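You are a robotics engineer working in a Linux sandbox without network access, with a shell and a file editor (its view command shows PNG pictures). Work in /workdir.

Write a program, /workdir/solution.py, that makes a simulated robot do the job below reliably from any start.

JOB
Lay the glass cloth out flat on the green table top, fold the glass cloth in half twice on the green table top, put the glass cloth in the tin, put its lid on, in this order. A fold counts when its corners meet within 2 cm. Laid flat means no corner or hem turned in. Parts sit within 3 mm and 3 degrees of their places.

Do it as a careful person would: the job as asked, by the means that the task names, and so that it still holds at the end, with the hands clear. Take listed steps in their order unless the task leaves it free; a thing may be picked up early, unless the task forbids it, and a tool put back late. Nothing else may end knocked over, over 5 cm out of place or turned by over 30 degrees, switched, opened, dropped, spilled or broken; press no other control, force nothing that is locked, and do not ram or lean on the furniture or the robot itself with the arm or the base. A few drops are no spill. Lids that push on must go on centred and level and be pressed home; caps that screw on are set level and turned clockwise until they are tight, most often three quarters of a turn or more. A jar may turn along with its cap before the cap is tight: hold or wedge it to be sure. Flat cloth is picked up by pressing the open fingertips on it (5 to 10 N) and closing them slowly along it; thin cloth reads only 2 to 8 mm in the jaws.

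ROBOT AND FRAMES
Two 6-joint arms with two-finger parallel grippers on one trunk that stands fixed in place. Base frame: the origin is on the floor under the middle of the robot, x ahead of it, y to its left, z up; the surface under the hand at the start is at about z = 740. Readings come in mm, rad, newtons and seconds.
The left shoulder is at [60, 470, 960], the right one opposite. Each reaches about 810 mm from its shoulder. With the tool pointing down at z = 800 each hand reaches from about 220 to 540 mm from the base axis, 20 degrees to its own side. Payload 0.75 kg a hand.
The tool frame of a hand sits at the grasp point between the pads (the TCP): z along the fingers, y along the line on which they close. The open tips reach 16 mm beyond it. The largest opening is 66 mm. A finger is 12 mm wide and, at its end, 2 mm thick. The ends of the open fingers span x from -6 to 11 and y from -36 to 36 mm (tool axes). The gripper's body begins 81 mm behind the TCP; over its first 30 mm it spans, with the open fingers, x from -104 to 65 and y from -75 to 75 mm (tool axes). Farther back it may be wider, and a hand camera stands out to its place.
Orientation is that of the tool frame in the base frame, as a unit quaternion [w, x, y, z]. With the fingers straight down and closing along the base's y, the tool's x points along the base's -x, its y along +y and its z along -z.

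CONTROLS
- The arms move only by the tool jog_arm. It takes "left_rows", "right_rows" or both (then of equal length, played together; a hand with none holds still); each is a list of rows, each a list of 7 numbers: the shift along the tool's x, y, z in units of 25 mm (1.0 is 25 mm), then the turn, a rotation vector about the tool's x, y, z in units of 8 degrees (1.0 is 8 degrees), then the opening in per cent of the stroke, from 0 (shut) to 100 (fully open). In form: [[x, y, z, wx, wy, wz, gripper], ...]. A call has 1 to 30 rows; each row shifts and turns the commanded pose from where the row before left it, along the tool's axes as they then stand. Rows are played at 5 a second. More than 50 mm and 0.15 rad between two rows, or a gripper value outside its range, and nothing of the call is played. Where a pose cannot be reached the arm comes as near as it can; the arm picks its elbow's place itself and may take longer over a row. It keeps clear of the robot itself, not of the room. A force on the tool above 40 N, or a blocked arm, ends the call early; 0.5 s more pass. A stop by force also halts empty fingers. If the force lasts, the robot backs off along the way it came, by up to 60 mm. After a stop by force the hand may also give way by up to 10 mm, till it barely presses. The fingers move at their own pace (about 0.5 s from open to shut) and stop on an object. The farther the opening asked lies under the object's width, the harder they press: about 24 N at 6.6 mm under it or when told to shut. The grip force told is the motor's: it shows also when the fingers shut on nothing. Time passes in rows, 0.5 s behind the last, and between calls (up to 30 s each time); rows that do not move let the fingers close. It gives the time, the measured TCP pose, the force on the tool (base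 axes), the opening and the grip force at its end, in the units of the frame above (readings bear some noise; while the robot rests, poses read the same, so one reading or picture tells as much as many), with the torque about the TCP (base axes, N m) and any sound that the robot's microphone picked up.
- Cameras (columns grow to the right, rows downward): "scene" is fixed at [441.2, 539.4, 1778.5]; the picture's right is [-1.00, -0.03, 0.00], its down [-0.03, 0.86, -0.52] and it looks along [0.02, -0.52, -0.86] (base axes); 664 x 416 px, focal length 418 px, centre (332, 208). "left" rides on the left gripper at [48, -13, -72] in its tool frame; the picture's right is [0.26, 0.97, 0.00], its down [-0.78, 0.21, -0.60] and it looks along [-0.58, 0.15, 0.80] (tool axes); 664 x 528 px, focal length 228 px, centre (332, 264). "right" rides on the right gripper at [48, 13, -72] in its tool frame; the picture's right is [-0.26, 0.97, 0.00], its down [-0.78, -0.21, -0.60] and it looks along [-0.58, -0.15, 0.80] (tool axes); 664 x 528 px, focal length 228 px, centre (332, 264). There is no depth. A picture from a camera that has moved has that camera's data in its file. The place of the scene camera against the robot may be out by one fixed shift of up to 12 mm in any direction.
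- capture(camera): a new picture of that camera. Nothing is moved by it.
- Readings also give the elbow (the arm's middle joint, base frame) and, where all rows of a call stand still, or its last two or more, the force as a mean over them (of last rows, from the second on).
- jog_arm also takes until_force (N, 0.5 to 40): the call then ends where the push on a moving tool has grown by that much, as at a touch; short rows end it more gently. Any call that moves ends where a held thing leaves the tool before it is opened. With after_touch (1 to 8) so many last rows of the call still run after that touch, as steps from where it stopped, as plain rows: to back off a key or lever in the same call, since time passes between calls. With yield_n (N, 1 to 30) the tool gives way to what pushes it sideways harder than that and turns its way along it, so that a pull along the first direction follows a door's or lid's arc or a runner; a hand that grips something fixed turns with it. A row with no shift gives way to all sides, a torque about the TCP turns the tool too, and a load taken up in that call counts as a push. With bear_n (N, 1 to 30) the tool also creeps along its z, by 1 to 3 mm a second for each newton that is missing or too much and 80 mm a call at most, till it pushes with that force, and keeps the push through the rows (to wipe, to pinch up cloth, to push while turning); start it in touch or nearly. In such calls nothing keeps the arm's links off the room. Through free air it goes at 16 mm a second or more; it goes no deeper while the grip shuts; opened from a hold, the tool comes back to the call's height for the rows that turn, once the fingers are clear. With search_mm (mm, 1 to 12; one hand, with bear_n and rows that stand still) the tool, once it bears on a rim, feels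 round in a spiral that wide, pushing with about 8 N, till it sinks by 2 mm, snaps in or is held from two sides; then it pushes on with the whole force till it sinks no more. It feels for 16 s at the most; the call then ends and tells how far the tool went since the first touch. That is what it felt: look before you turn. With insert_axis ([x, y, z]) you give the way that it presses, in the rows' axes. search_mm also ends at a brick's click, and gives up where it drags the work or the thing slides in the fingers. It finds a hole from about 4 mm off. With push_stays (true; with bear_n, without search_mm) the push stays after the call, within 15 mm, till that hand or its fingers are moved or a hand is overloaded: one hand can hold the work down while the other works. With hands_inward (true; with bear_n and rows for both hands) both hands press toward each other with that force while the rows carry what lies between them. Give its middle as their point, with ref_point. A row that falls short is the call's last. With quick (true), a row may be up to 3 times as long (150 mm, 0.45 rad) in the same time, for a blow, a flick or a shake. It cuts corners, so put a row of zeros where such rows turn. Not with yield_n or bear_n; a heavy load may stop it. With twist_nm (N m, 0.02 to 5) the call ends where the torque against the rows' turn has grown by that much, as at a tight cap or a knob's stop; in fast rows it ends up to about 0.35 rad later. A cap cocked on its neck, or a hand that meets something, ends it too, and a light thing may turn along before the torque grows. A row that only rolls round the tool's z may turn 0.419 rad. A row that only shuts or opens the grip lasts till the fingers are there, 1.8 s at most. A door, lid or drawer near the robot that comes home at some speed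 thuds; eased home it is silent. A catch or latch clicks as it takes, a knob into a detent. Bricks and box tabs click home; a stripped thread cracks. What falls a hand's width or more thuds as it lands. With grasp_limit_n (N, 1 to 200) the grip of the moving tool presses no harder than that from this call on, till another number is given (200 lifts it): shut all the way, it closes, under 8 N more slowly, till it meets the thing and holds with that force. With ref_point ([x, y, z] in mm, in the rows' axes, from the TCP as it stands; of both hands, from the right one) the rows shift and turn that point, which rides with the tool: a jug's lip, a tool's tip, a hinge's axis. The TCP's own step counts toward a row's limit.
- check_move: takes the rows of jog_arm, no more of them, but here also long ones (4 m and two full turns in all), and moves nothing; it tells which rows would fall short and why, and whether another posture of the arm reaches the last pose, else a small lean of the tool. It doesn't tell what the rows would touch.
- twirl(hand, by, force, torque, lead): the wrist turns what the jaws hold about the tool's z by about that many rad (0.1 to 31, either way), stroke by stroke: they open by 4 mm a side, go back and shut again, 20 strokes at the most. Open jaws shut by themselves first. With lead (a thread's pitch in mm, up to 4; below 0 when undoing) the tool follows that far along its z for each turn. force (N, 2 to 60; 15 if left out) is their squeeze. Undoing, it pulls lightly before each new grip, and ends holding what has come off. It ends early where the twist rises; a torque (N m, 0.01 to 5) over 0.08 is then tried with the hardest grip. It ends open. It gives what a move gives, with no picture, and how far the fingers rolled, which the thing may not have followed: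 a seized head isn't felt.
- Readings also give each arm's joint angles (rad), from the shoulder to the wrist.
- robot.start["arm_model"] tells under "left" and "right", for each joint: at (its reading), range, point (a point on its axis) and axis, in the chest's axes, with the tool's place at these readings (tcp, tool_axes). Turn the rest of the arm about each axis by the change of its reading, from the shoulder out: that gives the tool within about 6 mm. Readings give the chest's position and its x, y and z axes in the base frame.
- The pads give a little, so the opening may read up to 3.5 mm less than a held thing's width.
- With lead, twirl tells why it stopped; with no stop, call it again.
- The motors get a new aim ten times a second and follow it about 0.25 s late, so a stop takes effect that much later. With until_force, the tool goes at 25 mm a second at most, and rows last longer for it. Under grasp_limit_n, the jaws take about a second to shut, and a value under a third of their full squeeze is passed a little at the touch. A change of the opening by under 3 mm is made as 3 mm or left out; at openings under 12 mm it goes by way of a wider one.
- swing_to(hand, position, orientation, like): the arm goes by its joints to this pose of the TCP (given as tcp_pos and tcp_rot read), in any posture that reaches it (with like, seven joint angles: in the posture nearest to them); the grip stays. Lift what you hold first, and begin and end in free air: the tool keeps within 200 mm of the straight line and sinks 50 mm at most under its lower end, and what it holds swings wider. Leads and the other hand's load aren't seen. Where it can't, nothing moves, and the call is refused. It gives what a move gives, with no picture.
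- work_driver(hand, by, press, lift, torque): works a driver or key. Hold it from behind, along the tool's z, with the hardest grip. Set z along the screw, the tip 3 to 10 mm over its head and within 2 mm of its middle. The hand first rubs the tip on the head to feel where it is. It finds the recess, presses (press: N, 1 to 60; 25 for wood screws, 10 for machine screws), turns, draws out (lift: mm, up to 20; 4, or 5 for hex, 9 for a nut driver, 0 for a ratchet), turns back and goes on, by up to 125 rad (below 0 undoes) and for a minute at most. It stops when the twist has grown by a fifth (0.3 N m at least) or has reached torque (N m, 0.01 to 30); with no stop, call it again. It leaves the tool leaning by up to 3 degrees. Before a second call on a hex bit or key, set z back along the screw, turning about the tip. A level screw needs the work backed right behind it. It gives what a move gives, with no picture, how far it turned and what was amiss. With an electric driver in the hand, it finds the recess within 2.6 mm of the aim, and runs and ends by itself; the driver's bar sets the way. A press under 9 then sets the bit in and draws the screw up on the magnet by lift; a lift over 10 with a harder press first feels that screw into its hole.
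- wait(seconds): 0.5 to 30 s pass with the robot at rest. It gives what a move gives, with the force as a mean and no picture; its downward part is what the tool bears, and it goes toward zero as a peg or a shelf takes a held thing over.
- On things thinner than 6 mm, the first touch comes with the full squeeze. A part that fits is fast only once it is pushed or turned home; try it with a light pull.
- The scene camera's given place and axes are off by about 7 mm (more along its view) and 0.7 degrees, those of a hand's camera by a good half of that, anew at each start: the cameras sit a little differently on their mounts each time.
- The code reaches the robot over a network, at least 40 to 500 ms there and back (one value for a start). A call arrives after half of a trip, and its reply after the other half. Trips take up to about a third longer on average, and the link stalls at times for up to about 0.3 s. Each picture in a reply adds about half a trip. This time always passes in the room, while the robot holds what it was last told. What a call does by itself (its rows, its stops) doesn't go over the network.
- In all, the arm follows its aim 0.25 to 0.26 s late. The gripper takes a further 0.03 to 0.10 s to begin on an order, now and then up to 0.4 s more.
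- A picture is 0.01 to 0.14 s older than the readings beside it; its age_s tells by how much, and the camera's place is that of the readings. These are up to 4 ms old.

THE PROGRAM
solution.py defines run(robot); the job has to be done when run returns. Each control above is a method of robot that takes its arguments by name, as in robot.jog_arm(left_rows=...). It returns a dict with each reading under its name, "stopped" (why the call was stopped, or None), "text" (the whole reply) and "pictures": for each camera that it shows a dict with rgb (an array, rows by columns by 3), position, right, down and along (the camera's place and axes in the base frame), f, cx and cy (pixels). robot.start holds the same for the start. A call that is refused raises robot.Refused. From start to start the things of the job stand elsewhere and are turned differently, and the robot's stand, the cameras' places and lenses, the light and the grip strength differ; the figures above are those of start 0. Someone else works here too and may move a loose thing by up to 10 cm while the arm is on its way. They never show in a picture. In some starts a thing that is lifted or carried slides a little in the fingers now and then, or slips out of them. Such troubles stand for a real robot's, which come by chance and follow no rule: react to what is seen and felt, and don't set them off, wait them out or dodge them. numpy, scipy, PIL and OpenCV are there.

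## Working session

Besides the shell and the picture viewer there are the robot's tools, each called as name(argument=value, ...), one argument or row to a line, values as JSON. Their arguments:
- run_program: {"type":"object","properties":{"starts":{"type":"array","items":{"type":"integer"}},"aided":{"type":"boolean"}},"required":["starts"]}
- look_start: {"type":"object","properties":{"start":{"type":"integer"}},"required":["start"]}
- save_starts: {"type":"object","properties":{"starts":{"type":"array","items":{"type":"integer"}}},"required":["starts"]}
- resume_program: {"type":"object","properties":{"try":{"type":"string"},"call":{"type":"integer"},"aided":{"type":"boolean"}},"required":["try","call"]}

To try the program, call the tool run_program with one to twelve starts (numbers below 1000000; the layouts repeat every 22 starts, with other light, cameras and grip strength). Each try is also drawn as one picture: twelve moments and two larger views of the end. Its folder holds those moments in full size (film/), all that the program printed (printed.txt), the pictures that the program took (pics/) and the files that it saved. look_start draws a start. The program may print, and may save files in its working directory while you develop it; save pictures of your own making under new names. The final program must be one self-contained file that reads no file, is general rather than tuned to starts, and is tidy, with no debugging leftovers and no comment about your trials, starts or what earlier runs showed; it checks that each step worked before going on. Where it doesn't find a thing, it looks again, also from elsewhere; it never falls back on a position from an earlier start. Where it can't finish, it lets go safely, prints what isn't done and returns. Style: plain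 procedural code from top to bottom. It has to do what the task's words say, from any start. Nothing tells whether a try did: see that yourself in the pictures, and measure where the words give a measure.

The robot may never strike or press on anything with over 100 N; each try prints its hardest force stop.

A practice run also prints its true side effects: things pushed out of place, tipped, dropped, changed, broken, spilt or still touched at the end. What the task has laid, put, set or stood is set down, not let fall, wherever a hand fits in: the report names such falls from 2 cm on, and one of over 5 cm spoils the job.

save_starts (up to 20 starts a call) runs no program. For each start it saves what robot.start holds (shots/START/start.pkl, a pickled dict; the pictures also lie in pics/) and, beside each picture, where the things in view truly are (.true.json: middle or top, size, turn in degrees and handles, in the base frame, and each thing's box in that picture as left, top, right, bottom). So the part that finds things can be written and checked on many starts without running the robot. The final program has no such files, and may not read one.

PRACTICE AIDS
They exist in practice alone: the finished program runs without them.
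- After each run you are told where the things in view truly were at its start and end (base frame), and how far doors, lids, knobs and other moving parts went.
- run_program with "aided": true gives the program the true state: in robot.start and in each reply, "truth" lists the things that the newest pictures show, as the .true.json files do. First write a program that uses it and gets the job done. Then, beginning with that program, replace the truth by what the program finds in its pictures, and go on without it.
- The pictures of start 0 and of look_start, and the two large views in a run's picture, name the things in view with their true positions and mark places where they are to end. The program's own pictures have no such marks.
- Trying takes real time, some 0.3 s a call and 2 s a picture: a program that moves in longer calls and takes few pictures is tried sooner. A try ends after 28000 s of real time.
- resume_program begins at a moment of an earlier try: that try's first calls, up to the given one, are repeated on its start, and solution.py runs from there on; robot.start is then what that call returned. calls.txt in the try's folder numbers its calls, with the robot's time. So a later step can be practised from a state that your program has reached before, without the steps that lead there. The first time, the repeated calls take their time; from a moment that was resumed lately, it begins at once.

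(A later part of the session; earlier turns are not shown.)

```bash
cd /workdir; cat dev/parts/p7*; cat dev/x28.py; cat dev/dbg.py
```

```text
# ---------------------------------------------------------------- into the tin

TIN_FLOOR = 744.0


def runway():
    """The bearing in which the tin's left wall faces, and where before it the folded cloth is to wait."""
    facing = 90 + wrapped(state["tin"][2], 90)
    return facing, state["tin"][:2] + (TIN_HALF + 72 + CLOTH / 4) * direction(facing)


def spine_spot(corners, aside):
    """A spot on the folded cloth's spine, that far aside from its middle; the fingers close across it."""
    near_left, near_right = (corner["place"] for corner in corners[:2])
    inward = bearing(near_left - near_right) - 90
    place = (near_left + near_right) / 2 + aside * unit(near_left - near_right)
    return dict(spot_at(place, inward, [inward], "pad", care=3.0), heading=inward + 90, aside=aside)


def draw_into_tin(spot):
    """Draw the folded cloth by its spine over the tin's wall, so that its layers stay on each other.

    Returns whether all its layers were pinched.
    """
    park(["left"])
    pairs("PADBEFORE")  #D
    if not take({"right": spot}):
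        return False
    pairs("PADTAKEN"); note("grips", grip_width("right")); snap("right")  #D
    if grip_width("right") < 3 * PLY:
        let_go(["right"], TABLE + 3)
        return False
    facing = runway()[0]
    middle = state["tin"][:2] - spot["aside"] * direction(facing - 90)
    end = CLOTH / 4 - 0.55 * (spot["margin"] + spot["opening"])
    stations = [{"right": at(middle + ahead * direction(facing), z)} for ahead, z in (
        (TIN_HALF + 78, TABLE + 38), (TIN_HALF + 30, TIN_RIM + 32), (TIN_HALF - 20, TIN_RIM + 30),
        (30, TIN_RIM + 8), (-25, TIN_FLOOR + 28), (10 - end, TIN_FLOOR + 16), (-end, TIN_FLOOR + 12))]
    carry(stations, 90, upright=False)
    pairs("INTIN"); note("grips", grip_width("right"))  #D
    let_go(["right"], TIN_FLOOR + 6, 30)
    return True


def look_into_tin():
    """Plans of the cloth at the height of the tin's rim and of its floor, or None if it isn't there."""
    measure_tin(state["tin"])
    shot = snap("right")
    views = [table_view([shot], state["tin"], 230, 1.0, z) for z in (TIN_RIM, TIN_FLOOR + 4)]
    draw("tin", views[1]); pairs("TIN")  #D
    inside = all(view["outline"] is not None for view in views) and (
        square_distance(views[0]["outline"], state["tin"]).min() < TIN_HALF - 10)
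    return views if inside else None


def lies_folded_in_tin():
    """Look into the tin and draw in what hangs over its rim. Returns whether the cloth lies in it, still folded."""
    for _ in range(4):
        views, tin = look_into_tin(), state["tin"]
        if not views:
            break
        outline = views[0]["outline"]
        off_centre = square_distance(outline, tin)
        note("in tin", off_centre.max(), views[1]["area"] / CLOTH ** 2)  #D
        if off_centre.max() < TIN_HALF - 2:
            return bool(folded_corners(views[1]))
        if off_centre.max() > TIN_HALF + 45:
            break
        outward = unit(outline[off_centre > TIN_HALF - 3].mean(axis=0) - tin[:2])
        pull = min(off_centre.max() - TIN_HALF + 30, 70)
        slide(either_hand(tin[:2] + pull / 2 * outward), tin[:2], -pull * outward, TIN_FLOOR)
    return False


def empty_tin():
    """Lift the cloth out of the tin and drag it out on the table."""
    for _ in range(5):
        views, tin = look_into_tin(), state["tin"]
        if not views:
            return
        places = views[1]["origin"] + np.argwhere(cv2.erode(views[1]["cloth"], np.ones((9, 9))).T)
        place = places[np.argmin(square_distance(places, tin))]
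        if square_distance(place, tin) > TIN_HALF - 45:
            return
        heading = azimuth("right", place)
        travel({"right": (at(place, TIN_RIM + 60), tool_axes(heading), STROKE)})
        move({"right": (at(place, TIN_FLOOR + 26), None, None)}, speed=100, rest=3)
        press({"right": place}, TIN_FLOOR + 5)
        state["pinched"]["right"], state["folds"] = pose_of("right"), 0
        close_slowly({"right": spot_at(place, heading, [heading], "sheet")})
        note("OUT", grip_width("right"))  #D
        if carry([{"right": at(place, TABLE + z)} for z in (80, 200, 380)], 150):
            set_down()
    raise Unfinished("the cloth has come unfolded in the tin and cannot be taken out")


# ---------------------------------------------------------------- putting the lid on

SEATED = 41.0


def seen_from_above(kind, near, lift=0.0, tin=None):
    """The place (x, y, yaw) and lift of the tin or lid as the right hand's camera alone has them, or None.

    A tin (place, lift) under the lid may show beside it.
    """
    shot = snap("right")
    edge = blue_blobs(shot)[1]
    edge = edge[square_distance(on_plane(shot, edge, lift + (TIN_RIM if kind == "tin" else LID_PLATE)), near) < 135]
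    true_thing("tin"); true_thing("tin lid")  #D
    if len(edge) < 100:
        return None
    off_tin = hull_distance(project(shot, solid("tin", *tin)), edge) if tin else np.inf

    def misfits(values):
        off = hull_distance(project(shot, solid(kind, values, values[3])), edge)
        return np.r_[np.minimum(off, off_tin), (values[3] - lift) / 2]

    fit = least_squares(misfits, np.r_[near, lift], loss="soft_l1", f_scale=0.5)
    note("above", kind, fit.x, np.percentile(np.abs(fit.fun), [50, 75, 90]), len(edge))  #D
    return (fit.x[:3], fit.x[3]) if np.percentile(np.abs(fit.fun), 75) < 1.5 else None


def meeting_place():
    """Where the lid lies within reach of both hands."""
    return np.array([345.0, max(0.0, beside_tin() + LID_HALF + 22), 0.0])


def put_lid_back():
    """Take the lid that the right hand holds off the tin and set it down on the table."""
    high = KNOB_TOP + SEATED + 22
    follow({"right": [(at(aim_of("right")[0], high), None, None), (at(meeting_place(), high), None, None),
                      (at(meeting_place(), KNOB_TOP - 16), None, None)]}, speed=100)
    let_go_of_knob()


def let_go_of_knob():
    set_grip(["right"], 50)
    move({"right": (aim_of("right")[0] + 80 * UP, None, STROKE)}, speed=150)


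def hand_lid_over():
    """Put the lid on the table where the right hand gets at it. Returns its place."""
    for _ in range(5):
        park(HANDS)
        lid = locate("lid")
        if distance(lid[:2], state["tin"][:2]) < 190:
            take_knob("right", state["tin"], SEATED + 5, meeting_place())
            put_lid_back()
        elif distance(lid[:2], meeting_place()[:2]) > 40 and lid[1] > meeting_place()[1] - 40:
            shift_lid("left", lid, [meeting_place()])
        else:
            return lid
    raise Unfinished("the lid cannot be brought to the tin")


def set_lid_on(lid, goal):
    """Carry the lid low to the tin and set it down on it at goal. Returns whether it got there."""
    lid = take_knob("right", lid)
    lid = (seen_from_above("lid", lid) or [lid])[0]
    start, turn = pose_of("right")[0], about_z(wrapped(goal[2] - lid[2], 90))
    tip, axes = at(goal, SEATED) + turn @ (start - at(lid, 0)), turn @ aim_of("right")[1]
    gap = square_distance(solid("lid", lid)[:, :2], goal).min() - TIN_HALF - 35
    beside = start + max(gap, 0) * at(unit(goal[:2] - lid[:2]), 0)
    follow({"right": [(start + 30 * UP, None, None), (beside + 30 * UP, None, None)]}, speed=150)
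    if holds_knob("right"):
        follow({"right": [(at(beside, tip[2] + 40), None, None), (tip + 40 * UP, axes, None)]}, speed=150)
        come_down("right", tip + 16 * UP, axes, tolerance=1.5)
        move({"right": (aim_of("right")[0] - 11 * UP, None, None)}, speed=40, rest=2)
        note("lowered", pose_of("right")[0] - tip, upward_force("right"))  #D
    arrived = holds_knob("right")
    let_go_of_knob()
    return arrived


def nudge_lid(lid, shift):
    """Shift the lid on the tin by closing the fingers round where its knob should be."""
    heading = azimuth("right", lid) + wrapped(bearing(shift) + 90 - azimuth("right", lid), 180)
    axes, z = tool_axes(heading), KNOB_TOP + SEATED - 13
    travel({"right": (at(lid, z + 75), axes, STROKE)})
    come_down("right", at(lid, z), axes, tolerance=6.0)
    lid = (seen_from_above("lid", lid, SEATED) or [lid])[0]
    come_down("right", at(lid[:2] + shift, z), axes, tolerance=1.0)
    set_grip(["right"], KNOB_WIDTH + 14)
    set_grip(["right"], KNOB_WIDTH - 2)
    seen_from_above("lid", lid, SEATED); note("nudged", lid, shift, pose_of("right")[0], grip_width("right"))  #D
    let_go_of_knob()


def put_lid_on():
    """Put the lid on the tin and nudge it until it has sunk in where the tin stands.

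    Both are measured from one and the same pose. A lid that lies level but far off
    is hooked over the tin's wall; it is set on anew, with an allowance for the miss.
    """
    def look(kind, *where):
        follow({"right": [(lookout + [0, 20, -40], about_z(6) @ axes, STROKE), (lookout, axes, None)]}, rest=2)
        return seen_from_above(kind, *where) or (None, None)

    allowance = np.zeros(3)
    for _ in range(5):
        lid = hand_lid_over()
        measure_tin(state["tin"])
        lookout, axes = at(state["tin"], TIN_RIM + 190), tool_axes(heading_of(knob_axes("right", lid)))
        tin, rim = look("tin", state["tin"])
        if tin is None or not set_lid_on(lid, tin + allowance):
            continue
        for nudges in range(6):
            lid, lift = look("lid", tin, rim + SEATED, (tin, rim))
            note("LID", lid is not None and (lid - tin, lift - rim))  #D
            if lid is None:
                break
            off, sunk = distance(lid[:2], tin[:2]), lift < rim + SEATED + 1.8
            if sunk and off < 2.0 and abs(lid[2] - tin[2]) < 2:
                return
            if nudges == 0 and off < 14:
                allowance += 0.7 * (tin - lid)
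            if off > (5.5 if sunk else 12) or abs(lid[2] - tin[2]) > 2:
                break
            nudge_lid(lid, max(off, 0 if sunk else 2.5) * unit(tin[:2] - lid[:2]))
    raise Unfinished("the lid does not sit square on the tin")

_run,_fc,_hl,_et=run,folded_corners,hand_lid_over,empty_tin
def folded_corners(view):
    r=_fc(view); c=true_cloth('chk')
    d=sorted(float(np.linalg.norm((c[i]-c[j])[:2])) for i in range(4) for j in range(i))
    in_tin=square_distance(view['centre'],state['tin'])<100
    worst=d[1] if state['folds']==1 else d[5]; note('JUDGE','tin' if in_tin else state['folds'],bool(r),worst)
    if in_tin: return r or worst<20 if worst<22 else None
    if worst>(30 if state['folds']==1 else 45): return None
    if not r and (state['folds']==2 or worst<20):
        r=rectangle(view,state['spine']+180)
        if r: state['spine']=bearing(r[0]['place']-r[1]['place'])+90
    return r
def hand_lid_over():
    if state['readings']['time']>560: raise Unfinished('debug time limit')
    return _hl()
def run(robot):
    _D['limit']=520
    if start_no()%2: PINCHES['pad']=(4,46.,-13.,0.,7.,1.)
    _run(robot)

# ---- debugging only
import pickle as _pk, time as _tm, os as _os
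_D={'caps':[],'t0':_tm.time(),'truth':{},'log':None}
def _fmt(x):
    if isinstance(x,np.ndarray): return '['+' '.join(_fmt(v) for v in x)+']'
    if isinstance(x,(float,np.floating)): return '%.1f'%x if abs(x)>=3 else '%.2f'%x
    if isinstance(x,(list,tuple)): return '('+' '.join(_fmt(v) for v in x)+')'
    if isinstance(x,dict): return ' '.join('%s=%s'%(k,_fmt(v)) for k,v in x.items())
    return str(x)
def note(*a):
    if _D['log'] is None: _D['log']=open(_os.environ.get('DLOG','log.txt'),'a')
    _D['log'].write('%5.1f '%state.get('readings',{}).get('time',0)+' '.join(_fmt(x) for x in a)+'\n'); _D['log'].flush()
def posture(R):
    h,r,t=Rotation.from_matrix(R@np.diag([-1.,1,-1])).as_euler('ZXY',degrees=True); return 'hd %.0f tl %.0f ro %.0f'%(h,-t,r)
def trace(hands):
    r=state['readings']; _D['calls']=_D.get('calls',0)+1
    for h in hands:
        p,R=pose_of(h); a=aim_of(h)[0]
        note('  .',h[0],p,'lag',p-a,posture(R),'F',np.array(r[h+'_force']),'g',r[h+'_grip_width'],'w%.0f'%(_tm.time()-_D['t0']))
def record(camera,reply):
    for t in reply.get('truth') or []:
        if 'centre' in t: _D['truth'][t['name']]=t
    _D['caps'].append(dict(cam=camera,truth=reply.get('truth'),read={k:v for k,v in state['readings'].items() if k not in('pictures','text','truth','arm_model')},pic={k:v for k,v in reply['pictures'][camera].items() if k!='rgb'},
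       cal=dict(offsets={k:v.copy() for k,v in state['offsets'].items()},mount=dict(state['mount']),tin=state.get('tin'),top=state.get('top'))))
    _pk.dump(_D['caps'],open('caps.pkl','wb'))
def true_cloth(tag,fresh=False):
    if fresh: record('scene',state['robot'].capture(camera='scene'))
    c=_D['truth'].get('glass cloth')
    if c: note('TRUE',tag,'open',c['lies_open'],'top',c['top_z'],np.array(c['own_corners']).astype(int).tolist())
    return c and np.array(c['own_corners'])
def true_thing(name):
    t=_D['truth'].get(name)
    if t: note('TRUE',name,t['centre'],t['yaw'],'tilt',t['tilt'])
def draw(tag,view,marks=(),lines=()):
    im=view['rgb'].copy(); im[~view['known']]//=2
    def px(p): return tuple(int(round(v)) for v in ((np.array(p[:2])-view['origin'])/view['cell']))
    if view.get('outline') is not None:
        for p in view['outline']: 
            u=px(p)
            if 0<=u[1]<im.shape[0] and 0<=u[0]<im.shape[1]: im[u[1],u[0]]=(255,255,0)
    for m in marks: cv2.circle(im,px(m),3,(255,0,255),1)
    for a,b in lines: cv2.line(im,px(a),px(b),(0,0,255),1)
    c=_D['truth'].get('glass cloth')
    im=cv2.resize(im,(330,330),interpolation=cv2.INTER_AREA if im.shape[0]>330 else cv2.INTER_LINEAR); k=330/view['rgb'].shape[0]
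    im=np.ascontiguousarray(im.transpose(1,0,2)[::-1,::-1])
    if c:
        for i,p in enumerate(c['own_corners']):
            u=px(p); u=(int(330-u[1]*k),int(330-u[0]*k)); cv2.drawMarker(im,u,(0,0,0),cv2.MARKER_CROSS,7); cv2.putText(im,str(i),(u[0]+3,u[1]-3),0,.4,(0,0,0))
    _D['n']=_D.get('n',0)+1
    cv2.imwrite('%s%03d_%s.png'%(_os.environ.get('DPRE','d'),_D['n'],tag),im[...,::-1])
def dump_state(tag):
    d={k:v for k,v in state.items() if k not in('robot','sightings','readings','pressed')}
    d['sightings']=[dict(s,views=[({k:v for k,v in sh.items() if k not in('rgb','smooth','green','blue','white','red')},e) for sh,e in s['views']]) for s in state['sightings']]
    _pk.dump(d,open('state_%s.pkl'%tag,'wb')); note('STATE',tag)
def start_no():
    return int(_os.getcwd().split('start')[-1].split('_')[0])
def resume(robot,path):
    state.clear(); state.update(_pk.load(open(path,'rb'))); state.update(robot=robot,readings=robot.start,adrift=set(HANDS)); state['pinched']={}
    if not state.get('sightings'): state['sightings']=[]; globals()['calibrate']=lambda:None
    state['aim']={h:read_pose(h) for h in HANDS}
    state['opening']={h:(0. if grip_width(h)<14 else min(100.,grip_width(h)/.65)) for h in HANDS}
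def variant(name):
    for k in range(999):
        try: _os.makedirs('/workdir/cnt/%s_%d'%(name,k)); note('VARIANT',k); return k
        except FileExistsError: pass
def closeup(tag,hand,place,half=70):
    draw(tag,table_view([snap(hand)],np.array(place[:2],float),half,0.5))
def pairs(tag):
    c=true_cloth(tag,True); d=sorted(round(float(np.linalg.norm(c[i]-c[j]))) for i in range(4) for j in range(i))
    note('PAIRS',tag,d[:2] if d[2]>100 and d[1]<100 else d)
_D['limit']=1e9
def out_of_time():
    if state['readings']['time']>_D['limit']: raise Unfinished('debug time limit')
def ends(tag,spots=None):
    hand=state["free"]; c=true_cloth(tag,True)
    if c is None: return
    if tag=='taken': _D['near']=list(np.argsort(distance(c[:,:2],spots[hand]['place']))[:2])
    near=_D['near']; far=[i for i in range(4) if i not in near]; tip=pose_of(hand)[0]; m=[1,SIDE[hand],1]
    ref=at(c[far,:2].mean(axis=0),TABLE) if tag not in('taken','lifted') else tip
    f=lambda p:((p-ref)*m).round().astype(int).tolist()
    note('ENDS',tag,hand[0],'top',*[f(c[i]) for i in near],'low',*[f(c[i]) for i in far],'hp %.0f lp %.0f'%(distance(*c[near]),distance(*c[far])),'max %.0f xy %.0f'%(max(distance(a,b) for a in c for b in c),max(distance(a[:2],b[:2]) for a in c for b in c)),'tip',f(tip),'ref',ref.round().astype(int).tolist(),'g',[grip_width(h) for h in (hand,OTHER[hand])])
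    if tag in("up","done","back"): snap(hand)
```

```bash
cd /workdir; cat dev/lay.py; python3 dev/lay.py 049; cat dev/tin.py; cat dev/cp.py dev/cq.py dev/ed.py
```

```text
# lay.py RUN : layer offsets (along outward, sideways outward, z) of T,O relative to the low pair at each stage
import sys,re,glob,ast,numpy as np
for d in sorted(glob.glob('/workdir/runs/%s_start*'%sys.argv[1]),key=lambda p:int(p.split('start')[-1])):
    L=open(d+'/log.txt').read().split('\n'); near=None; last=None; out=[]; sp=None
    for i,l in enumerate(L):
        w=l.split()
        if len(w)<3: continue
        if w[1]=='TRUE' and 'open' in w:
            last=np.array([[float(v) for v in g.split()] for g in re.findall(r'\(([-\d ]+)\)',l)]) if '(' in l else None
        if w[1]=='ENDS' and w[2]=='out':
            near=np.argsort(-last[:,2])[:2]; far=[k for k in range(4) if k not in near]; side=1 if w[3]=='l' else -1; order=None
        tag=w[2] if w[1] in('ENDS','PAIRS') else None
        if near is not None and tag in('done','PADBEFORE','PADTAKEN','TIN','JOG0','JOG1','TJOG0','TJOG1'):
            o,s=(np.array([1,0,0]),np.array([0,side,0])) if tag in('done','JOG0','JOG1') else (np.array([0,1,0]),np.array([-side,0,0]))
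            ref=last[far].mean(0)
            if order is None: order=sorted(near,key=lambda k:last[k]@o)
            t=' '.join('%d,%d'%((last[k]-ref)@o,(last[k]-ref)@s) for k in order)+' lp%d m%d'%(np.linalg.norm(last[far[0]]-last[far[1]]),max(np.linalg.norm(a-b) for a in last for b in last))
            if max(np.linalg.norm(a-b) for a in last for b in last)<70 and (not out or out[-1].split(' ',1)[1]!=t): out.append(('\n    ' if tag=='done' else '')+tag[:4].replace('PADT','take').replace('PADB','bef')+tag[4:]*(tag[0]=='T')+' '+t)
        if w[1]=='OUT': near=None
    print(d.split('start')[-1],' | '.join(out))
0 
    done 0,-3 26,-6 lp5 m27 | bef 0,-4 25,-12 lp6 m28 | take -8,-2 26,-13 lp5 m36 | bef -6,-1 26,-13 lp5 m35 | take -12,2 25,-16 lp6 m42 | TIN -15,-3 32,-5 lp4 m47
1 
    done 15,-4 20,-10 lp1 m24 | bef 15,-4 20,-9 lp1 m24 | take 10,-5 17,-10 lp1 m22 | TIN -3,-3 3,-10 lp2 m18
2 
    done 21,1 28,-1 lp5 m31 | bef 20,-4 28,-7 lp5 m31 | take 19,-5 28,-8 lp4 m31 | TIN -2,3 14,-3 lp2 m20
3 
    done 4,4 25,3 lp8 m29 | bef 5,3 25,-1 lp7 m29 | take 2,4 23,-2 lp8 m27 | TIN -10,1 12,-6 lp5 m23
4 
    done 4,2 22,3 lp15 m26 | bef 3,1 21,0 lp16 m25 | take -1,0 21,0 lp15 m26
5 
    done 6,6 16,3 lp1 m16 | bef 6,6 15,3 lp2 m16 | take 2,5 15,3 lp2 m15 | TIN -15,8 2,3 lp2 m18
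6 
    done 18,-19 22,-15 lp3 m28 | bef 21,-17 25,-12 lp4 m29 | take 14,-19 25,-14 lp3 m30 | TIN -7,-13 4,-15 lp1 m26
7 
    done -3,12 2,10 lp13 m18 | bef -4,13 3,10 lp12 m19 | take -6,11 2,10 lp13 m19 | TIN -15,13 -2,9 lp8 m23
8 
    done -11,2 -5,0 lp2 m17 | bef -10,1 -4,0 lp2 m17 | take -18,-5 -6,-3 lp3 m21 | TIN -19,-9 -6,-13 lp3 m23
9 
    done 15,-10 18,-5 lp6 m22 | bef 15,-11 19,-6 lp6 m22 | take 9,-10 16,-7 lp6 m20 | TIN -10,-4 9,-6 lp4 m21
10 
    done 13,5 29,2 lp3 m30 | bef 13,3 29,-2 lp3 m30 | take 10,0 27,-4 lp3 m28 | bef 10,0 28,-3 lp3 m29 | take 0,6 25,-3 lp3 m27 | TIN -9,12 13,5 lp8 m23
16 
import sys,glob,pickle,numpy as np
for d in sorted(glob.glob('/workdir/runs/%s_start*'%sys.argv[1]),key=lambda p:int(p.split('start')[-1])):
    caps=pickle.load(open(d+'/caps.pkl','rb')); last=None; tl=0; out=[]
    for c in caps:
        for t in c['truth'] or []:
            if t['name']=='tin' and 'centre' in t:
                p=np.r_[t['centre'][:2],t['yaw']]
                if last is not None and np.abs(p-last).max()>1.5: out.append('%.0f-%.0f: %s'%(tl,c['read']['time'],(p-last).round().astype(int).tolist()))
                last,tl=p,c['read']['time']
    if out: print(d.split('start')[-1],' | '.join(out))
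# cp.py out cols scale run:start:time+cam[:...]  first picture of that camera at or after the time
import sys; sys.path.insert(0,'/workdir/dev')
import dl,cv2,numpy as np
ims=[]; sc=float(sys.argv[3])
for a in sys.argv[4:]:
    run,s,*ts=a.split(':'); caps=dl.load('/workdir/runs/%s_start%s'%(run,s))
    for t in ts:
        h={'l':'left','r':'right','s':'scene'}[t[-1]]
        c=[c for c in caps if c['cam']==h and c['read']['time']>=float(t[:-1])-.06][0]; im=c['pic']['rgb']
        im=cv2.resize(im[30:300,200:540],(664,528),interpolation=cv2.INTER_CUBIC) if h=='scene' else im
        im=cv2.resize(im,None,fx=sc,fy=sc,interpolation=cv2.INTER_AREA)
        cv2.putText(im,'%s %.0f%s'%(s,c['read']['time'],h[0]),(2,12),0,.45,(255,255,0),1); ims.append(im)
dl.grid(ims,int(sys.argv[2]),sys.argv[1])
# cq.py out cols x0 y0 x1 y1 zoom run:start:time+cam ...  cropped hand pictures
import sys; sys.path.insert(0,'/workdir/dev')
import dl,cv2,numpy as np
x0,y0,x1,y1=map(int,sys.argv[3:7]); sc=float(sys.argv[7]); ims=[]
for a in sys.argv[8:]:
    run,s,*ts=a.split(':'); caps=dl.load('/workdir/runs/%s_start%s'%(run,s))
    for t in ts:
        h={'l':'left','r':'right','s':'scene'}[t[-1]]
        c=[c for c in caps if c['cam']==h and c['read']['time']>=float(t[:-1])-.06][0]; im=c['pic']['rgb'][y0:y1,x0:x1]
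        im=cv2.resize(im,None,fx=sc,fy=sc,interpolation=cv2.INTER_CUBIC if sc>1 else cv2.INTER_AREA)
        cv2.putText(im,'%s %.0f%s'%(s,c['read']['time'],h[0]),(2,12),0,.45,(255,255,0),1); ims.append(im)
dl.grid(ims,int(sys.argv[2]),sys.argv[1])
class E:
    def __init__(s,name): s.p='/workdir/dev/'+(name if '/' in name or '.' in name else 'parts/%s.py'%name); s.s=open(s.p).read()
    def __enter__(s): return s
    def __exit__(s,t,*a):
        if t is None: open(s.p,'w').write(s.s)
    def rep(s,a,b):
        assert s.s.count(a)==1,(s.s.count(a),a); s.s=s.s.replace(a,b)
    def block(s,start,end,new):
        i=s.s.index(start); j=s.s.index(end,i) if end else len(s.s); s.s=s.s[:i]+new+s.s[j:]
```

```bash
cd /workdir; ls runs | tail -30; for s in runs/049_*; do echo == $s; grep -E "ENDS|depth|stroke|REBITE|stripes|JUDGE" $s/log.txt | cut -c1-200 | head -24; done | head -150
```

```text
044_start6
044_start7
044_start9
045_start6
046_start6
047_start6
048_start0
048_start1
048_start10
048_start11
048_start13
048_start2
048_start3
048_start4
048_start6
048_start7
048_start8
048_start9
049_start0
049_start1
049_start10
049_start16
049_start2
049_start3
049_start4
049_start5
049_start6
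049_start7
049_start8
049_start9
== runs/049_start0
 37.8 depth right None
 68.7 depth left None
 68.7 depth right None
116.8 depth left None
116.8 depth right None
133.9 depth left None
199.6 JUDGE 1 True 7.2
221.3 JUDGE 1 True 6.4
234.3 depth left 7.6
234.3 depth right 9.7
244.5 ENDS taken l top (-4 10 11) (-4 2 18) low (319 27 -1) (320 26 -9) hp 11 lp 8 max 326 xy 325 tip (0 0 0) ref (300 38 750) g (2.70 4.6)
246.1 ENDS lifted l top (-3 11 12) (-3 2 19) low (288 26 -43) (289 25 -51) hp 11 lp 8 max 301 xy 293 tip (0 0 0) ref (331 39 792) g (2.30 4.6)
253.3 ENDS out l top (-78 -12 123) (-74 -20 130) low (0 0 9) (0 0 1) hp 11 lp 8 max 151 xy 79 tip (-80 -24 114) ref (424 62 740) g (2.30 4.6)
258.3 ENDS laid l top (-25 -2 25) (-21 -8 32) low (0 0 8) (0 0 1) hp 10 lp 7 max 39 xy 25 tip (-26 -16 19) ref (425 64 740) g (2.70 4.6)
261.1 ENDS up l top (1 -5 10) (26 -7 1) low (0 0 7) (0 0 1) hp 27 lp 6 max 28 xy 27 tip (0 -13 60) ref (425 64 740) g (28.5 27.4)
267.8 ENDS pressed l top (0 -3 10) (26 -6 1) low (0 0 6) (0 0 1) hp 27 lp 5 max 27 xy 27 tip (-44 -21 7) ref (426 63 740) g (11.4 11.4)
267.8 stroke left 69.9
267.8 stroke right 44.0
270.5 ENDS brushed l top (2 -2 9) (26 -6 1) low (0 0 6) (0 0 1) hp 27 lp 5 max 28 xy 28 tip (-17 -25 7) ref (416 68 740) g (65.4 40.7)
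272.0 ENDS done l top (0 -3 10) (26 -6 1) low (0 0 6) (0 0 1) hp 28 lp 5 max 28 xy 28 tip (-13 21 84) ref (416 70 740) g (65.4 40.7)
277.6 JUDGE 2 False 27.7
298.4 JUDGE 2 False 28.6
315.2 depth right 23.9
334.1 JUDGE 2 False 35.1
== runs/049_start1
 50.2 depth right None
 83.5 depth left None
 83.5 depth right None
136.2 depth left None
136.2 depth right None
154.4 depth left None
224.7 JUDGE 1 True 3.6
247.4 JUDGE 1 True 3.6
262.9 depth left 4.2
262.9 depth right 11.4
270.4 depth left 9.1
270.4 depth right 11.5
277.7 depth right 7.3
289.0 ENDS taken l top (-4 11 -1) (-5 6 13) low (322 27 -5) (320 27 -7) hp 15 lp 3 max 328 xy 328 tip (0 0 0) ref (299 64 748) g (2.90 2.70)
290.8 ENDS lifted l top (-4 11 -1) (-4 6 14) low (289 26 -47) (288 27 -49) hp 16 lp 2 max 300 xy 294 tip (0 0 0) ref (331 65 790) g (2.90 2.70)
298.4 ENDS out l top (-86 -6 111) (-80 -12 125) low (0 0 3) (0 0 1) hp 16 lp 2 max 148 xy 86 tip (-81 -16 113) ref (430 78 740) g (2.90 2.70)
303.9 ENDS laid l top (-28 -10 19) (-21 -12 33) low (1 0 5) (-1 0 3) hp 16 lp 3 max 38 xy 30 tip (-23 -18 22) ref (429 78 740) g (2.90 2.70)
307.1 ENDS up l top (8 -6 20) (20 -12 10) low (1 0 2) (-1 0 1) hp 17 lp 2 max 26 xy 24 tip (-2 -17 55) ref (429 78 740) g (27.7 27.6)
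313.8 ENDS pressed l top (8 -6 21) (20 -12 10) low (1 0 2) (-1 0 1) hp 17 lp 2 max 26 xy 24 tip (-42 -20 5) ref (429 78 740) g (11.8 11.6)
313.8 stroke left 71.2
313.8 stroke right 76.2
317.1 ENDS brushed l top (20 -6 10) (22 -8 9) low (0 0 2) (0 0 1) hp 3 lp 2 max 25 xy 24 tip (-15 -24 5) ref (418 82 740) g (64.8 62.3)
318.8 ENDS done l top (16 -4 17) (20 -10 10) low (0 0 2) (0 0 1) hp 10 lp 1 max 25 xy 23 tip (-9 17 83) ref (416 86 740) g (64.8 62.5)
324.8 stripes ((2.74 0.64) (0.88 0.64))
== runs/049_start10
 48.2 depth right None
 85.3 depth left None
 85.3 depth right None
142.4 depth left None
142.4 depth right None
217.6 JUDGE 1 True 2.83
242.7 JUDGE 1 True 2.83
261.1 depth left 8.0
261.1 depth right 11.2
270.1 depth right 9.1
279.6 REBITE left=7.8
284.7 ENDS taken l top (6 14 12) (6 1 29) low (329 37 -3) (331 35 -8) hp 21 lp 6 max 329 xy 327 tip (0 0 0) ref (297 52 749) g (2.20 4.1)
286.7 ENDS lifted l top (6 15 11) (8 3 28) low (298 35 -44) (300 33 -49) hp 21 lp 6 max 303 xy 295 tip (0 0 0) ref (328 54 790) g (2.20 4.1)
294.7 ENDS out l top (-75 -7 122) (-67 -18 137) low (-1 1 6) (1 -1 1) hp 20 lp 6 max 153 xy 76 tip (-87 -21 112) ref (431 73 740) g (2.20 4.1)
300.2 ENDS laid l top (-22 -4 25) (-12 -13 39) low (0 1 8) (0 -1 1) hp 19 lp 7 max 42 xy 23 tip (-35 -19 17) ref (430 73 740) g (2.20 4.1)
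303.5 ENDS up l top (12 4 10) (28 -4 1) low (-1 0 8) (1 0 1) hp 20 lp 7 max 30 xy 29 tip (-13 -18 56) ref (431 74 740) g (28.5 28.1)
313.1 ENDS pressed l top (12 4 10) (28 -2 1) low (-1 0 8) (1 0 1) hp 20 lp 7 max 30 xy 29 tip (-53 -23 5) ref (431 74 740) g (12.6 11.8)
313.1 stroke left 75.5
313.1 stroke right 68.8
316.9 ENDS brushed l top (14 4 5) (30 1 1) low (0 -1 4) (0 1 1) hp 16 lp 4 max 30 xy 30 tip (-27 -31 5) ref (420 79 740) g (64.8 65.1)
318.9 ENDS done l top (13 5 3) (29 2 1) low (-1 -1 3) (1 1 1) hp 16 lp 3 max 30 xy 30 tip (-23 14 82) ref (420 83 740) g (64.8 65.5)
324.9 JUDGE 2 False 30.1
344.5 stripes ((12.6 0.65) (-1.59 0.71))
344.5 JUDGE 2 True 30.0
== runs/049_start16
 55.5 depth left None
 77.7 depth left None
119.5 depth left None
162.7 depth left None
162.7 depth right None
216.8 depth left None
216.8 depth right None
319.7 depth left None
319.7 depth right None
399.5 depth left None
399.5 depth right None
463.2 depth left None
463.2 depth right None
526.1 depth left None
526.1 depth right None
== runs/049_start2
 51.4 depth right None
 83.6 depth left None
 83.6 depth right None
139.7 depth left None
139.7 depth right None
154.3 depth right None
206.3 depth left None
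206.3 depth right None
286.1 JUDGE 1 True 12.7
311.1 JUDGE 1 True 12.0
330.8 depth left 6.5
330.8 depth right 12.0
339.4 depth right 9.3
353.0 ENDS taken l top (-7 8 0) (-7 -2 17) low (317 31 7) (313 28 0) hp 20 lp 9 max 326 xy 326 tip (0 0 0) ref (298 60 749) g (6.2 7.1)
355.2 ENDS lifted l top (-6 9 0) (-5 -1 17) low (286 30 -38) (282 27 -45) hp 20 lp 9 max 298 xy 293 tip (0 0 0) ref (329 61 794) g (6.2 7.0)
364.5 ENDS out l top (-72 -18 115) (-64 -28 131) low (2 2 16) (-2 -2 9) hp 21 lp 9 max 139 xy 77 tip (-68 -27 116) ref (412 86 740) g (4.8 6.2)
371.3 ENDS laid l top (-26 -5 18) (-17 -14 34) low (2 1 13) (-2 -1 8) hp 20 lp 7 max 33 xy 29 tip (-21 -13 19) ref (412 88 740) g (4.6 4.8)
375.1 ENDS up l top (12 -4 22) (26 -8 3) low (2 0 6) (-2 0 4) hp 24 lp 5 max 29 xy 29 tip (-3 -11 58) ref (414 88 740) g (27.6 27.7)
382.7 ENDS pressed l top (12 -4 21) (26 -8 3) low (2 0 6) (-2 0 3) hp 23 lp 5 max 29 xy 29 tip (-43 -15 5) ref (414 88 740) g (11.6 11.8)
382.7 stroke left 75.2
382.7 stroke right None
386.9 ENDS brushed l top (26 2 2) (28 2 1) low (2 0 1) (-2 0 1) hp 3 lp 5 max 31 xy 31 tip (-14 -17 4) ref (404 92 740) g (64.5 44.2)
389.0 ENDS done l top (22 2 15) (28 -2 1) low (2 0 4) (-2 0 2) hp 16 lp 5 max 31 xy 31 tip (-13 26 86) ref (406 92 740) g (64.5 44.7)
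395.8 stripes ((0.52 0.66) (1.91 0.67))
== runs/049_start3
 49.8 depth left None
 68.1 depth left None
100.3 depth left None
100.3 depth right None
147.3 depth left None
147.3 depth right None
229.2 JUDGE 1 True 3.6
247.8 JUDGE 1 True 4.2
259.6 depth left 5.4
259.6 depth right 10.5
263.4 depth right 8.6
274.1 ENDS taken l top (-1 0 20) (1 -4 -2) low (322 29 4) (328 27 5) hp 22 lp 6 max 330 xy 330 tip (0 0 0) ref (291 61 743) g (2.00 2.60)
275.6 ENDS lifted l top (1 1 20) (-50 -16 -39) low (291 26 -35) (297 24 -34) hp 80 lp 6 max 349 xy 349 tip (0 0 0) ref (322 64 782) g (2.00 2.60)
284.9 ENDS pressed l top (-336 -17 19) (-342 -24 3) low (-2 1 7) (2 -1 8) hp 19 lp 5 max 346 xy 346 tip (-300 -31 4) ref (616 89 740) g (11.3 11.0)
284.9 stroke left 45.6
284.9 stroke right 44.2
287.8 ENDS brushed l top (-334 -14 3) (-334 -24 0) low (-2 1 7) (2 -1 8) hp 10 lp 5 max 338 xy 338 tip (-307 -31 4) ref (616 89 740) g (42.3 40.9)
289.3 ENDS back l top (-342 -11 10) (-342 -19 1) low (-2 1 7) (2 -1 8) hp 12 lp 5 max 346 xy 345 tip (-321 13 77) ref (616 89 740) g (42.9 41.2)
295.2 JUDGE 1 True 8.0
306.9 depth left 6.0
306.9 depth right 8.6
312.2 REBITE right=8.7
320.6 ENDS taken l top (-1 -1 20) (-3 -7 -5) low (323 25 1) (329 23 2) hp 26 lp 6 max 333 xy 333 tip (0 0 0) ref (290 65 746) g (1.70 3.5)
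329.7 ENDS pressed l top (-345 -19 15) (-346 -18 2) low (-3 1 7) (3 -1 8) hp 13 lp 6 max 349 xy 349 tip (-303 -28 3) ref (616 89 740) g (11.6 12.2)
== runs/049_start4
 57.9 depth left None
 94.1 depth left None
 94.1 depth right None
148.1 depth left None
148.1 depth right None
201.8 depth left None
201.8 depth right None
257.0 depth left None
```

```bash
cd /workdir; for s in runs/049_* runs/048_*; do echo -n "$s: "; grep -E "ENDS (out|laid|up|brushed)" $s/log.txt | sed -E 's/low.*(hp)/\1/; s/max.*(tip)/\1/' | cut -c7-130 | sed 's/^/\n   /' | tr -d '\n' | sed 's/   ENDS/\n   /g'; echo; done | cut -c1-140
```

```text
runs/049_start0: 
    out l top (-78 -12 123) (-74 -20 130) hp 11 lp 8 tip (-80 -24 114) ref (424 62 740) g (2.30 4.6)
    laid l top (-25 -2 25) (-21 -8 32) hp 10 lp 7 tip (-26 -16 19) ref (425 64 740) g (2.70 4.6)
    up l top (1 -5 10) (26 -7 1) hp 27 lp 6 tip (0 -13 60) ref (425 64 740) g (28.5 27.4)
    brushed l top (2 -2 9) (26 -6 1) hp 27 lp 5 tip (-17 -25 7) ref (416 68 740) g (65.4 40.7)
runs/049_start1: 
    out l top (-86 -6 111) (-80 -12 125) hp 16 lp 2 tip (-81 -16 113) ref (430 78 740) g (2.90 2.70)
    laid l top (-28 -10 19) (-21 -12 33) hp 16 lp 3 tip (-23 -18 22) ref (429 78 740) g (2.90 2.70)
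    up l top (8 -6 20) (20 -12 10) hp 17 lp 2 tip (-2 -17 55) ref (429 78 740) g (27.7 27.6)
    brushed l top (20 -6 10) (22 -8 9) hp 3 lp 2 tip (-15 -24 5) ref (418 82 740) g (64.8 62.3)
runs/049_start10: 
    out l top (-75 -7 122) (-67 -18 137) hp 20 lp 6 tip (-87 -21 112) ref (431 73 740) g (2.20 4.1)
    laid l top (-22 -4 25) (-12 -13 39) hp 19 lp 7 tip (-35 -19 17) ref (430 73 740) g (2.20 4.1)
    up l top (12 4 10) (28 -4 1) hp 20 lp 7 tip (-13 -18 56) ref (431 74 740) g (28.5 28.1)
    brushed l top (14 4 5) (30 1 1) hp 16 lp 4 tip (-27 -31 5) ref (420 79 740) g (64.8 65.1)
runs/049_start16: 
runs/049_start2: 
    out l top (-72 -18 115) (-64 -28 131) hp 21 lp 9 tip (-68 -27 116) ref (412 86 740) g (4.8 6.2)
    laid l top (-26 -5 18) (-17 -14 34) hp 20 lp 7 tip (-21 -13 19) ref (412 88 740) g (4.6 4.8)
    up l top (12 -4 22) (26 -8 3) hp 24 lp 5 tip (-3 -11 58) ref (414 88 740) g (27.6 27.7)
    brushed l top (26 2 2) (28 2 1) hp 3 lp 5 tip (-14 -17 4) ref (404 92 740) g (64.5 44.2)
runs/049_start3: 
    brushed l top (-334 -14 3) (-334 -24 0) hp 10 lp 5 tip (-307 -31 4) ref (616 89 740) g (42.3 40.9)
    brushed l top (-342 -19 1) (-338 -20 0) hp 4 lp 6 tip (-310 -26 3) ref (616 89 740) g (41.5 51.3)
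    brushed l top (-338 -22 0) (-347 -21 1) hp 9 lp 6 tip (-314 -30 3) ref (616 89 740) g (46.1 46.7)
    out l top (-76 -14 122) (-67 -20 137) hp 18 lp 7 tip (-84 -25 113) ref (429 86 740) g (2.60 2.90)
    laid l top (-20 -4 24) (-10 -8 38) hp 18 lp 7 tip (-28 -17 17) ref (429 88 740) g (2.60 2.90)
    up l top (1 -2 15) (26 -2 1) hp 29 lp 7 tip (-3 -16 58) ref (430 88 740) g (28.4 28.1)
    brushed l top (6 2 9) (26 0 1) hp 22 lp 9 tip (-19 -29 5) ref (418 94 740) g (65.0 45.8)
runs/049_start4: 
    out l top (-83 6 119) (-80 -6 125) hp 13 lp 13 tip (-86 -6 115) ref (432 68 740) g (2.40 4.9)
    laid l top (-26 0 22) (-23 -10 28) hp 12 lp 14 tip (-29 -12 18) ref (433 70 740) g (2.40 4.9)
    up l top (-4 2 17) (18 -2 21) hp 22 lp 14 tip (-6 -10 56) ref (434 69 740) g (28.3 27.6)
    brushed l top (2 2 7) (20 4 1) hp 19 lp 16 tip (-20 -16 7) ref (422 68 740) g (65.1 64.8)
runs/049_start5: 
    out r top (-86 2 128) (-80 -6 135) hp 12 lp 2 tip (-94 -13 113) ref (440 -76 740) g (2.30 3.9)
    laid r top (-22 -5 31) (-16 -12 38) hp 12 lp 3 tip (-31 -18 17) ref (438 -77 740) g (2.30 3.9)
    up r top (6 6 5) (16 2 1) hp 11 lp 2 tip (-9 -21 56) ref (438 -78 740) g (28.3 28.1)
    brushed r top (6 6 4) (16 2 1) hp 10 lp 2 tip (-27 -23 4) ref (430 -76 740) g (59.3 63.7)
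runs/049_start6: 
    out l top (-92 16 129) (-97 11 121) hp 11 lp 6 tip (-102 12 115) ref (448 55 740) g (2.20 2.50)
    out l top (-78 -6 128) (-84 -11 120) hp 11 lp 6 tip (-89 -10 114) ref (448 55 740) g (2.20 2.50)
    laid l top (-26 -4 28) (-32 -11 23) hp 10 lp 4 tip (-38 -10 17) ref (449 55 740) g (2.20 2.50)
    up l top (8 -18 1) (-3 -16 13) hp 16 lp 4 tip (-7 -11 60) ref (449 56 740) g (28.2 27.6)
    brushed l top (23 -15 1) (19 -19 3) hp 6 lp 5 tip (-29 -18 2) ref (440 62 740) g (62.0 45.0)
runs/049_start7: 
    out r top (-84 3 121) (-84 2 120) hp 1 lp 15 tip (-86 -6 114) ref (434 -72 740) g (3.0 1.70)
    laid r top (-28 3 26) (-28 3 24) hp 2 lp 15 tip (-29 -6 19) ref (434 -72 740) g (3.0 1.70)
    up r top (3 12 9) (-4 12 7) hp 7 lp 16 tip (-4 -9 60) ref (434 -72 740) g (28.1 27.7)
    brushed r top (2 10 2) (-4 12 3) hp 6 lp 14 tip (-27 -15 6) ref (426 -74 740) g (51.5 60.7)
runs/049_start8: 
    out r top (-102 20 115) (-101 18 114) hp 2 lp 3 tip (-112 3 103) ref (454 -52 740) g (2.30 2.30)
    out r top (-84 6 112) (-84 4 112) hp 2 lp 3 tip (-95 -13 102) ref (454 -52 740) g (2.30 2.30)
    laid r top (-26 10 14) (-26 8 13) hp 2 lp 8 tip (-36 -12 7) ref (456 -47 740) g (2.30 2.30)
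    up r top (-14 2 21) (-9 -1 14) hp 9 lp 3 tip (-28 -10 46) ref (468 -46 740) g (28.3 28.3)
    brushed r top (-12 4 5) (-6 0 2) hp 7 lp 1 tip (-45 -17 5) ref (460 -46 740) g (61.0 54.2)
runs/049_start9: 
    out l top (-96 22 121) (-95 24 120) hp 2 lp 7 tip (-102 12 113) ref (447 30 740) g (2.40 2.40)
    out l top (-83 0 119) (-82 1 117) hp 2 lp 7 tip (-88 -12 113) ref (447 30 740) g (2.40 2.40)
    laid l top (-21 -2 22) (-20 -1 20) hp 2 lp 7 tip (-25 -17 18) ref (447 31 740) g (2.40 2.40)
    up l top (10 -12 17) (14 -4 4) hp 16 lp 7 tip (0 -22 58) ref (446 34 740) g (28.3 28.3)
    brushed l top (16 -10 3) (19 -5 1) hp 6 lp 6 tip (-19 -30 7) ref (434 39 740) g (59.5 64.3)
runs/048_start0: 
    out l top (-84 -10 129) (-136 -167 11) hp 203 lp 4 tip (-85 -19 115) ref (430 59 740) g (9.9 4.6)
    laid l top (-32 -4 31) (-126 -163 11) hp 186 lp 4 tip (-32 -17 20) ref (430 59 740) g (9.9 4.6)
    up l top (-3 -7 23) (-127 -163 10) hp 200 lp 5 tip (-5 -15 58) ref (430 59 740) g (27.7 28.5)
    brushed l top (10 -6 6) (-122 -167 11) hp 208 lp 5 tip (-17 -29 6) ref (422 65 740) g (48.3 47.9)
runs/048_start1: 
    out l top (-83 -1 112) (-70 -8 135) hp 27 lp 16 tip (-78 -17 115) ref (428 78 740) g (2.90 5.3)
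    out l top (70 3 1) (12 -10 2) hp 59 lp 14 tip (87 0 112) ref (258 71 740) g (3.6 2.70)
runs/048_start10: 
    out l top (-40 -50 126) (-40 -38 120) hp 14 lp 8 tip (-52 -58 112) ref (398 112 740) g (2.20 5.2)
    laid l top (-20 -28 31) (-22 -16 26) hp 13 lp 8 tip (-31 -36 18) ref (400 112 740) g (2.20 5.2)
    up l top (-42 -26 9) (-56 -22 19) hp 18 lp 8 tip (-12 -29 58) ref (400 112 740) g (28.5 28.1)
    brushed l top (-44 -22 7) (-59 -24 12) hp 16 lp 7 tip (-19 -44 5) ref (389 114 740) g (48.1 48.5)
runs/048_start11: 
    out l top (-182 -208 2) (-70 -12 140) hp 265 lp 5 tip (-86 -16 115) ref (434 89 740) g (1.50 2.60)
    laid l top (-162 -211 4) (-16 -15 43) hp 247 lp 6 tip (-32 -21 19) ref (434 90 740) g (1.50 2.60)
    up l top (-168 -211 3) (28 -17 1) hp 276 lp 4 tip (-6 -21 60) ref (434 90 740) g (28.1 27.8)
    brushed l top (-170 -212 1) (34 -20 1) hp 280 lp 3 tip (-19 -25 4) ref (426 88 740) g (48.1 48.5)
runs/048_start13: 
    out l top (-88 -10 120) (-84 -16 129) hp 12 lp 7 tip (-90 -25 115) ref (436 80 740) g (2.60 4.6)
    laid l top (-33 8 21) (-26 4 30) hp 12 lp 9 tip (-34 -11 19) ref (442 75 740) g (2.60 4.6)
    up l top (-15 6 19) (8 4 7) hp 26 lp 7 tip (-6 -16 60) ref (442 81 740) g (27.5 27.5)
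    brushed l top (-14 6 14) (9 5 2) hp 26 lp 6 tip (-22 -26 7) ref (434 83 740) g (48.2 47.5)
runs/048_start2: 
runs/048_start3: 
    out l top (-91 -10 109) (-89 -18 117) hp 11 lp 3 tip (-97 -19 104) ref (438 80 740) g (2.90 4.1)
    laid l top (-26 -6 12) (-24 -14 21) hp 12 lp 2 tip (-31 -16 9) ref (434 82 740) g (2.90 4.3)
    up l top (-17 0 17) (-4 -8 15) hp 15 lp 2 tip (-23 -9 44) ref (446 82 740) g (27.8 28.4)
    brushed l top (-12 0 5) (-2 -2 6) hp 10 lp 2 tip (-34 -24 6) ref (441 82 740) g (48.1 47.3)
runs/048_start4: 
    out l top (-76 -19 127) (-150 -202 15) hp 227 lp 3 tip (-79 -27 114) ref (425 88 740) g (8.0 4.2)
    laid l top (-26 -12 31) (-126 -204 12) hp 218 lp 2 tip (-30 -20 18) ref (425 88 740) g (8.0 4.2)
    up l top (1 -15 20) (-127 -204 12) hp 228 lp 3 tip (-11 -16 56) ref (426 88 740) g (28.0 28.0)
    brushed l top (13 -8 1) (-115 -204 10) hp 234 lp 2 tip (-20 -25 7) ref (416 86 740) g (47.6 47.9)
runs/048_start6: 
    out l top (-72 -39 115) (-70 -48 120) hp 10 lp 7 tip (-80 -47 103) ref (423 107 740) g (2.80 4.0)
    laid l top (-29 -12 21) (-25 -21 25) hp 11 lp 7 tip (-36 -21 9) ref (426 108 740) g (2.80 4.0)
    up l top (-8 -10 12) (3 -12 12) hp 11 lp 6 tip (-23 -13 46) ref (431 110 740) g (27.9 28.2)
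    brushed l top (-20 -1 5) (10 -17 6) hp 33 lp 4 tip (-30 -26 3) ref (424 110 740) g (46.2 48.0)
runs/048_start7: 
    out r top (-92 5 120) (-176 -158 37) hp 201 lp 2 tip (-94 -6 105) ref (436 -72 740) g (9.6 4.3)
    laid r top (-30 -2 23) (-150 -162 30) hp 200 lp 2 tip (-32 -15 9) ref (434 -73 740) g (9.6 4.3)
    up r top (-10 -5 19) (-146 -165 30) hp 210 lp 2 tip (-19 -11 50) ref (444 -73 740) g (27.7 28.4)
    brushed r top (2 -5 3) (-140 -166 29) hp 217 lp 2 tip (-30 -22 5) ref (438 -73 740) g (47.5 47.9)
runs/048_start8: 
    out r top (-148 -176 12) (-82 -2 131) hp 221 lp 16 tip (-92 -18 114) ref (440 -76 740) g (10.4 4.0)
    laid r top (-140 -176 10) (-22 -3 35) hp 210 lp 17 tip (-33 -19 17) ref (440 -76 740) g (10.4 4.0)
    up r top (-142 -176 9) (0 0 15) hp 227 lp 13 tip (-10 -19 58) ref (440 -76 740) g (28.4 28.1)
    brushed r top (-142 -178 9) (2 1 4) hp 229 lp 2 tip (-25 -27 4) ref (434 -78 740) g (48.0 47.9)
runs/048_start9: 
    out l top (-86 -2 112) (-80 -6 121) hp 12 lp 2 tip (-91 -11 100) ref (434 52 740) g (2.90 6.0)
    laid l top (-24 -3 18) (-16 -4 27) hp 12 lp 2 tip (-30 -15 9) ref (430 52 740) g (3.4 6.0)
    up l top (-14 0 19) (-2 -2 7) hp 16 lp 3 tip (-21 -4 45) ref (444 46 740) g (28.3 27.8)
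    brushed l top (-10 2 3) (-3 -2 2) hp 8 lp 1 tip (-34 -13 7) ref (439 44 740) g (48.0 48.0)
```

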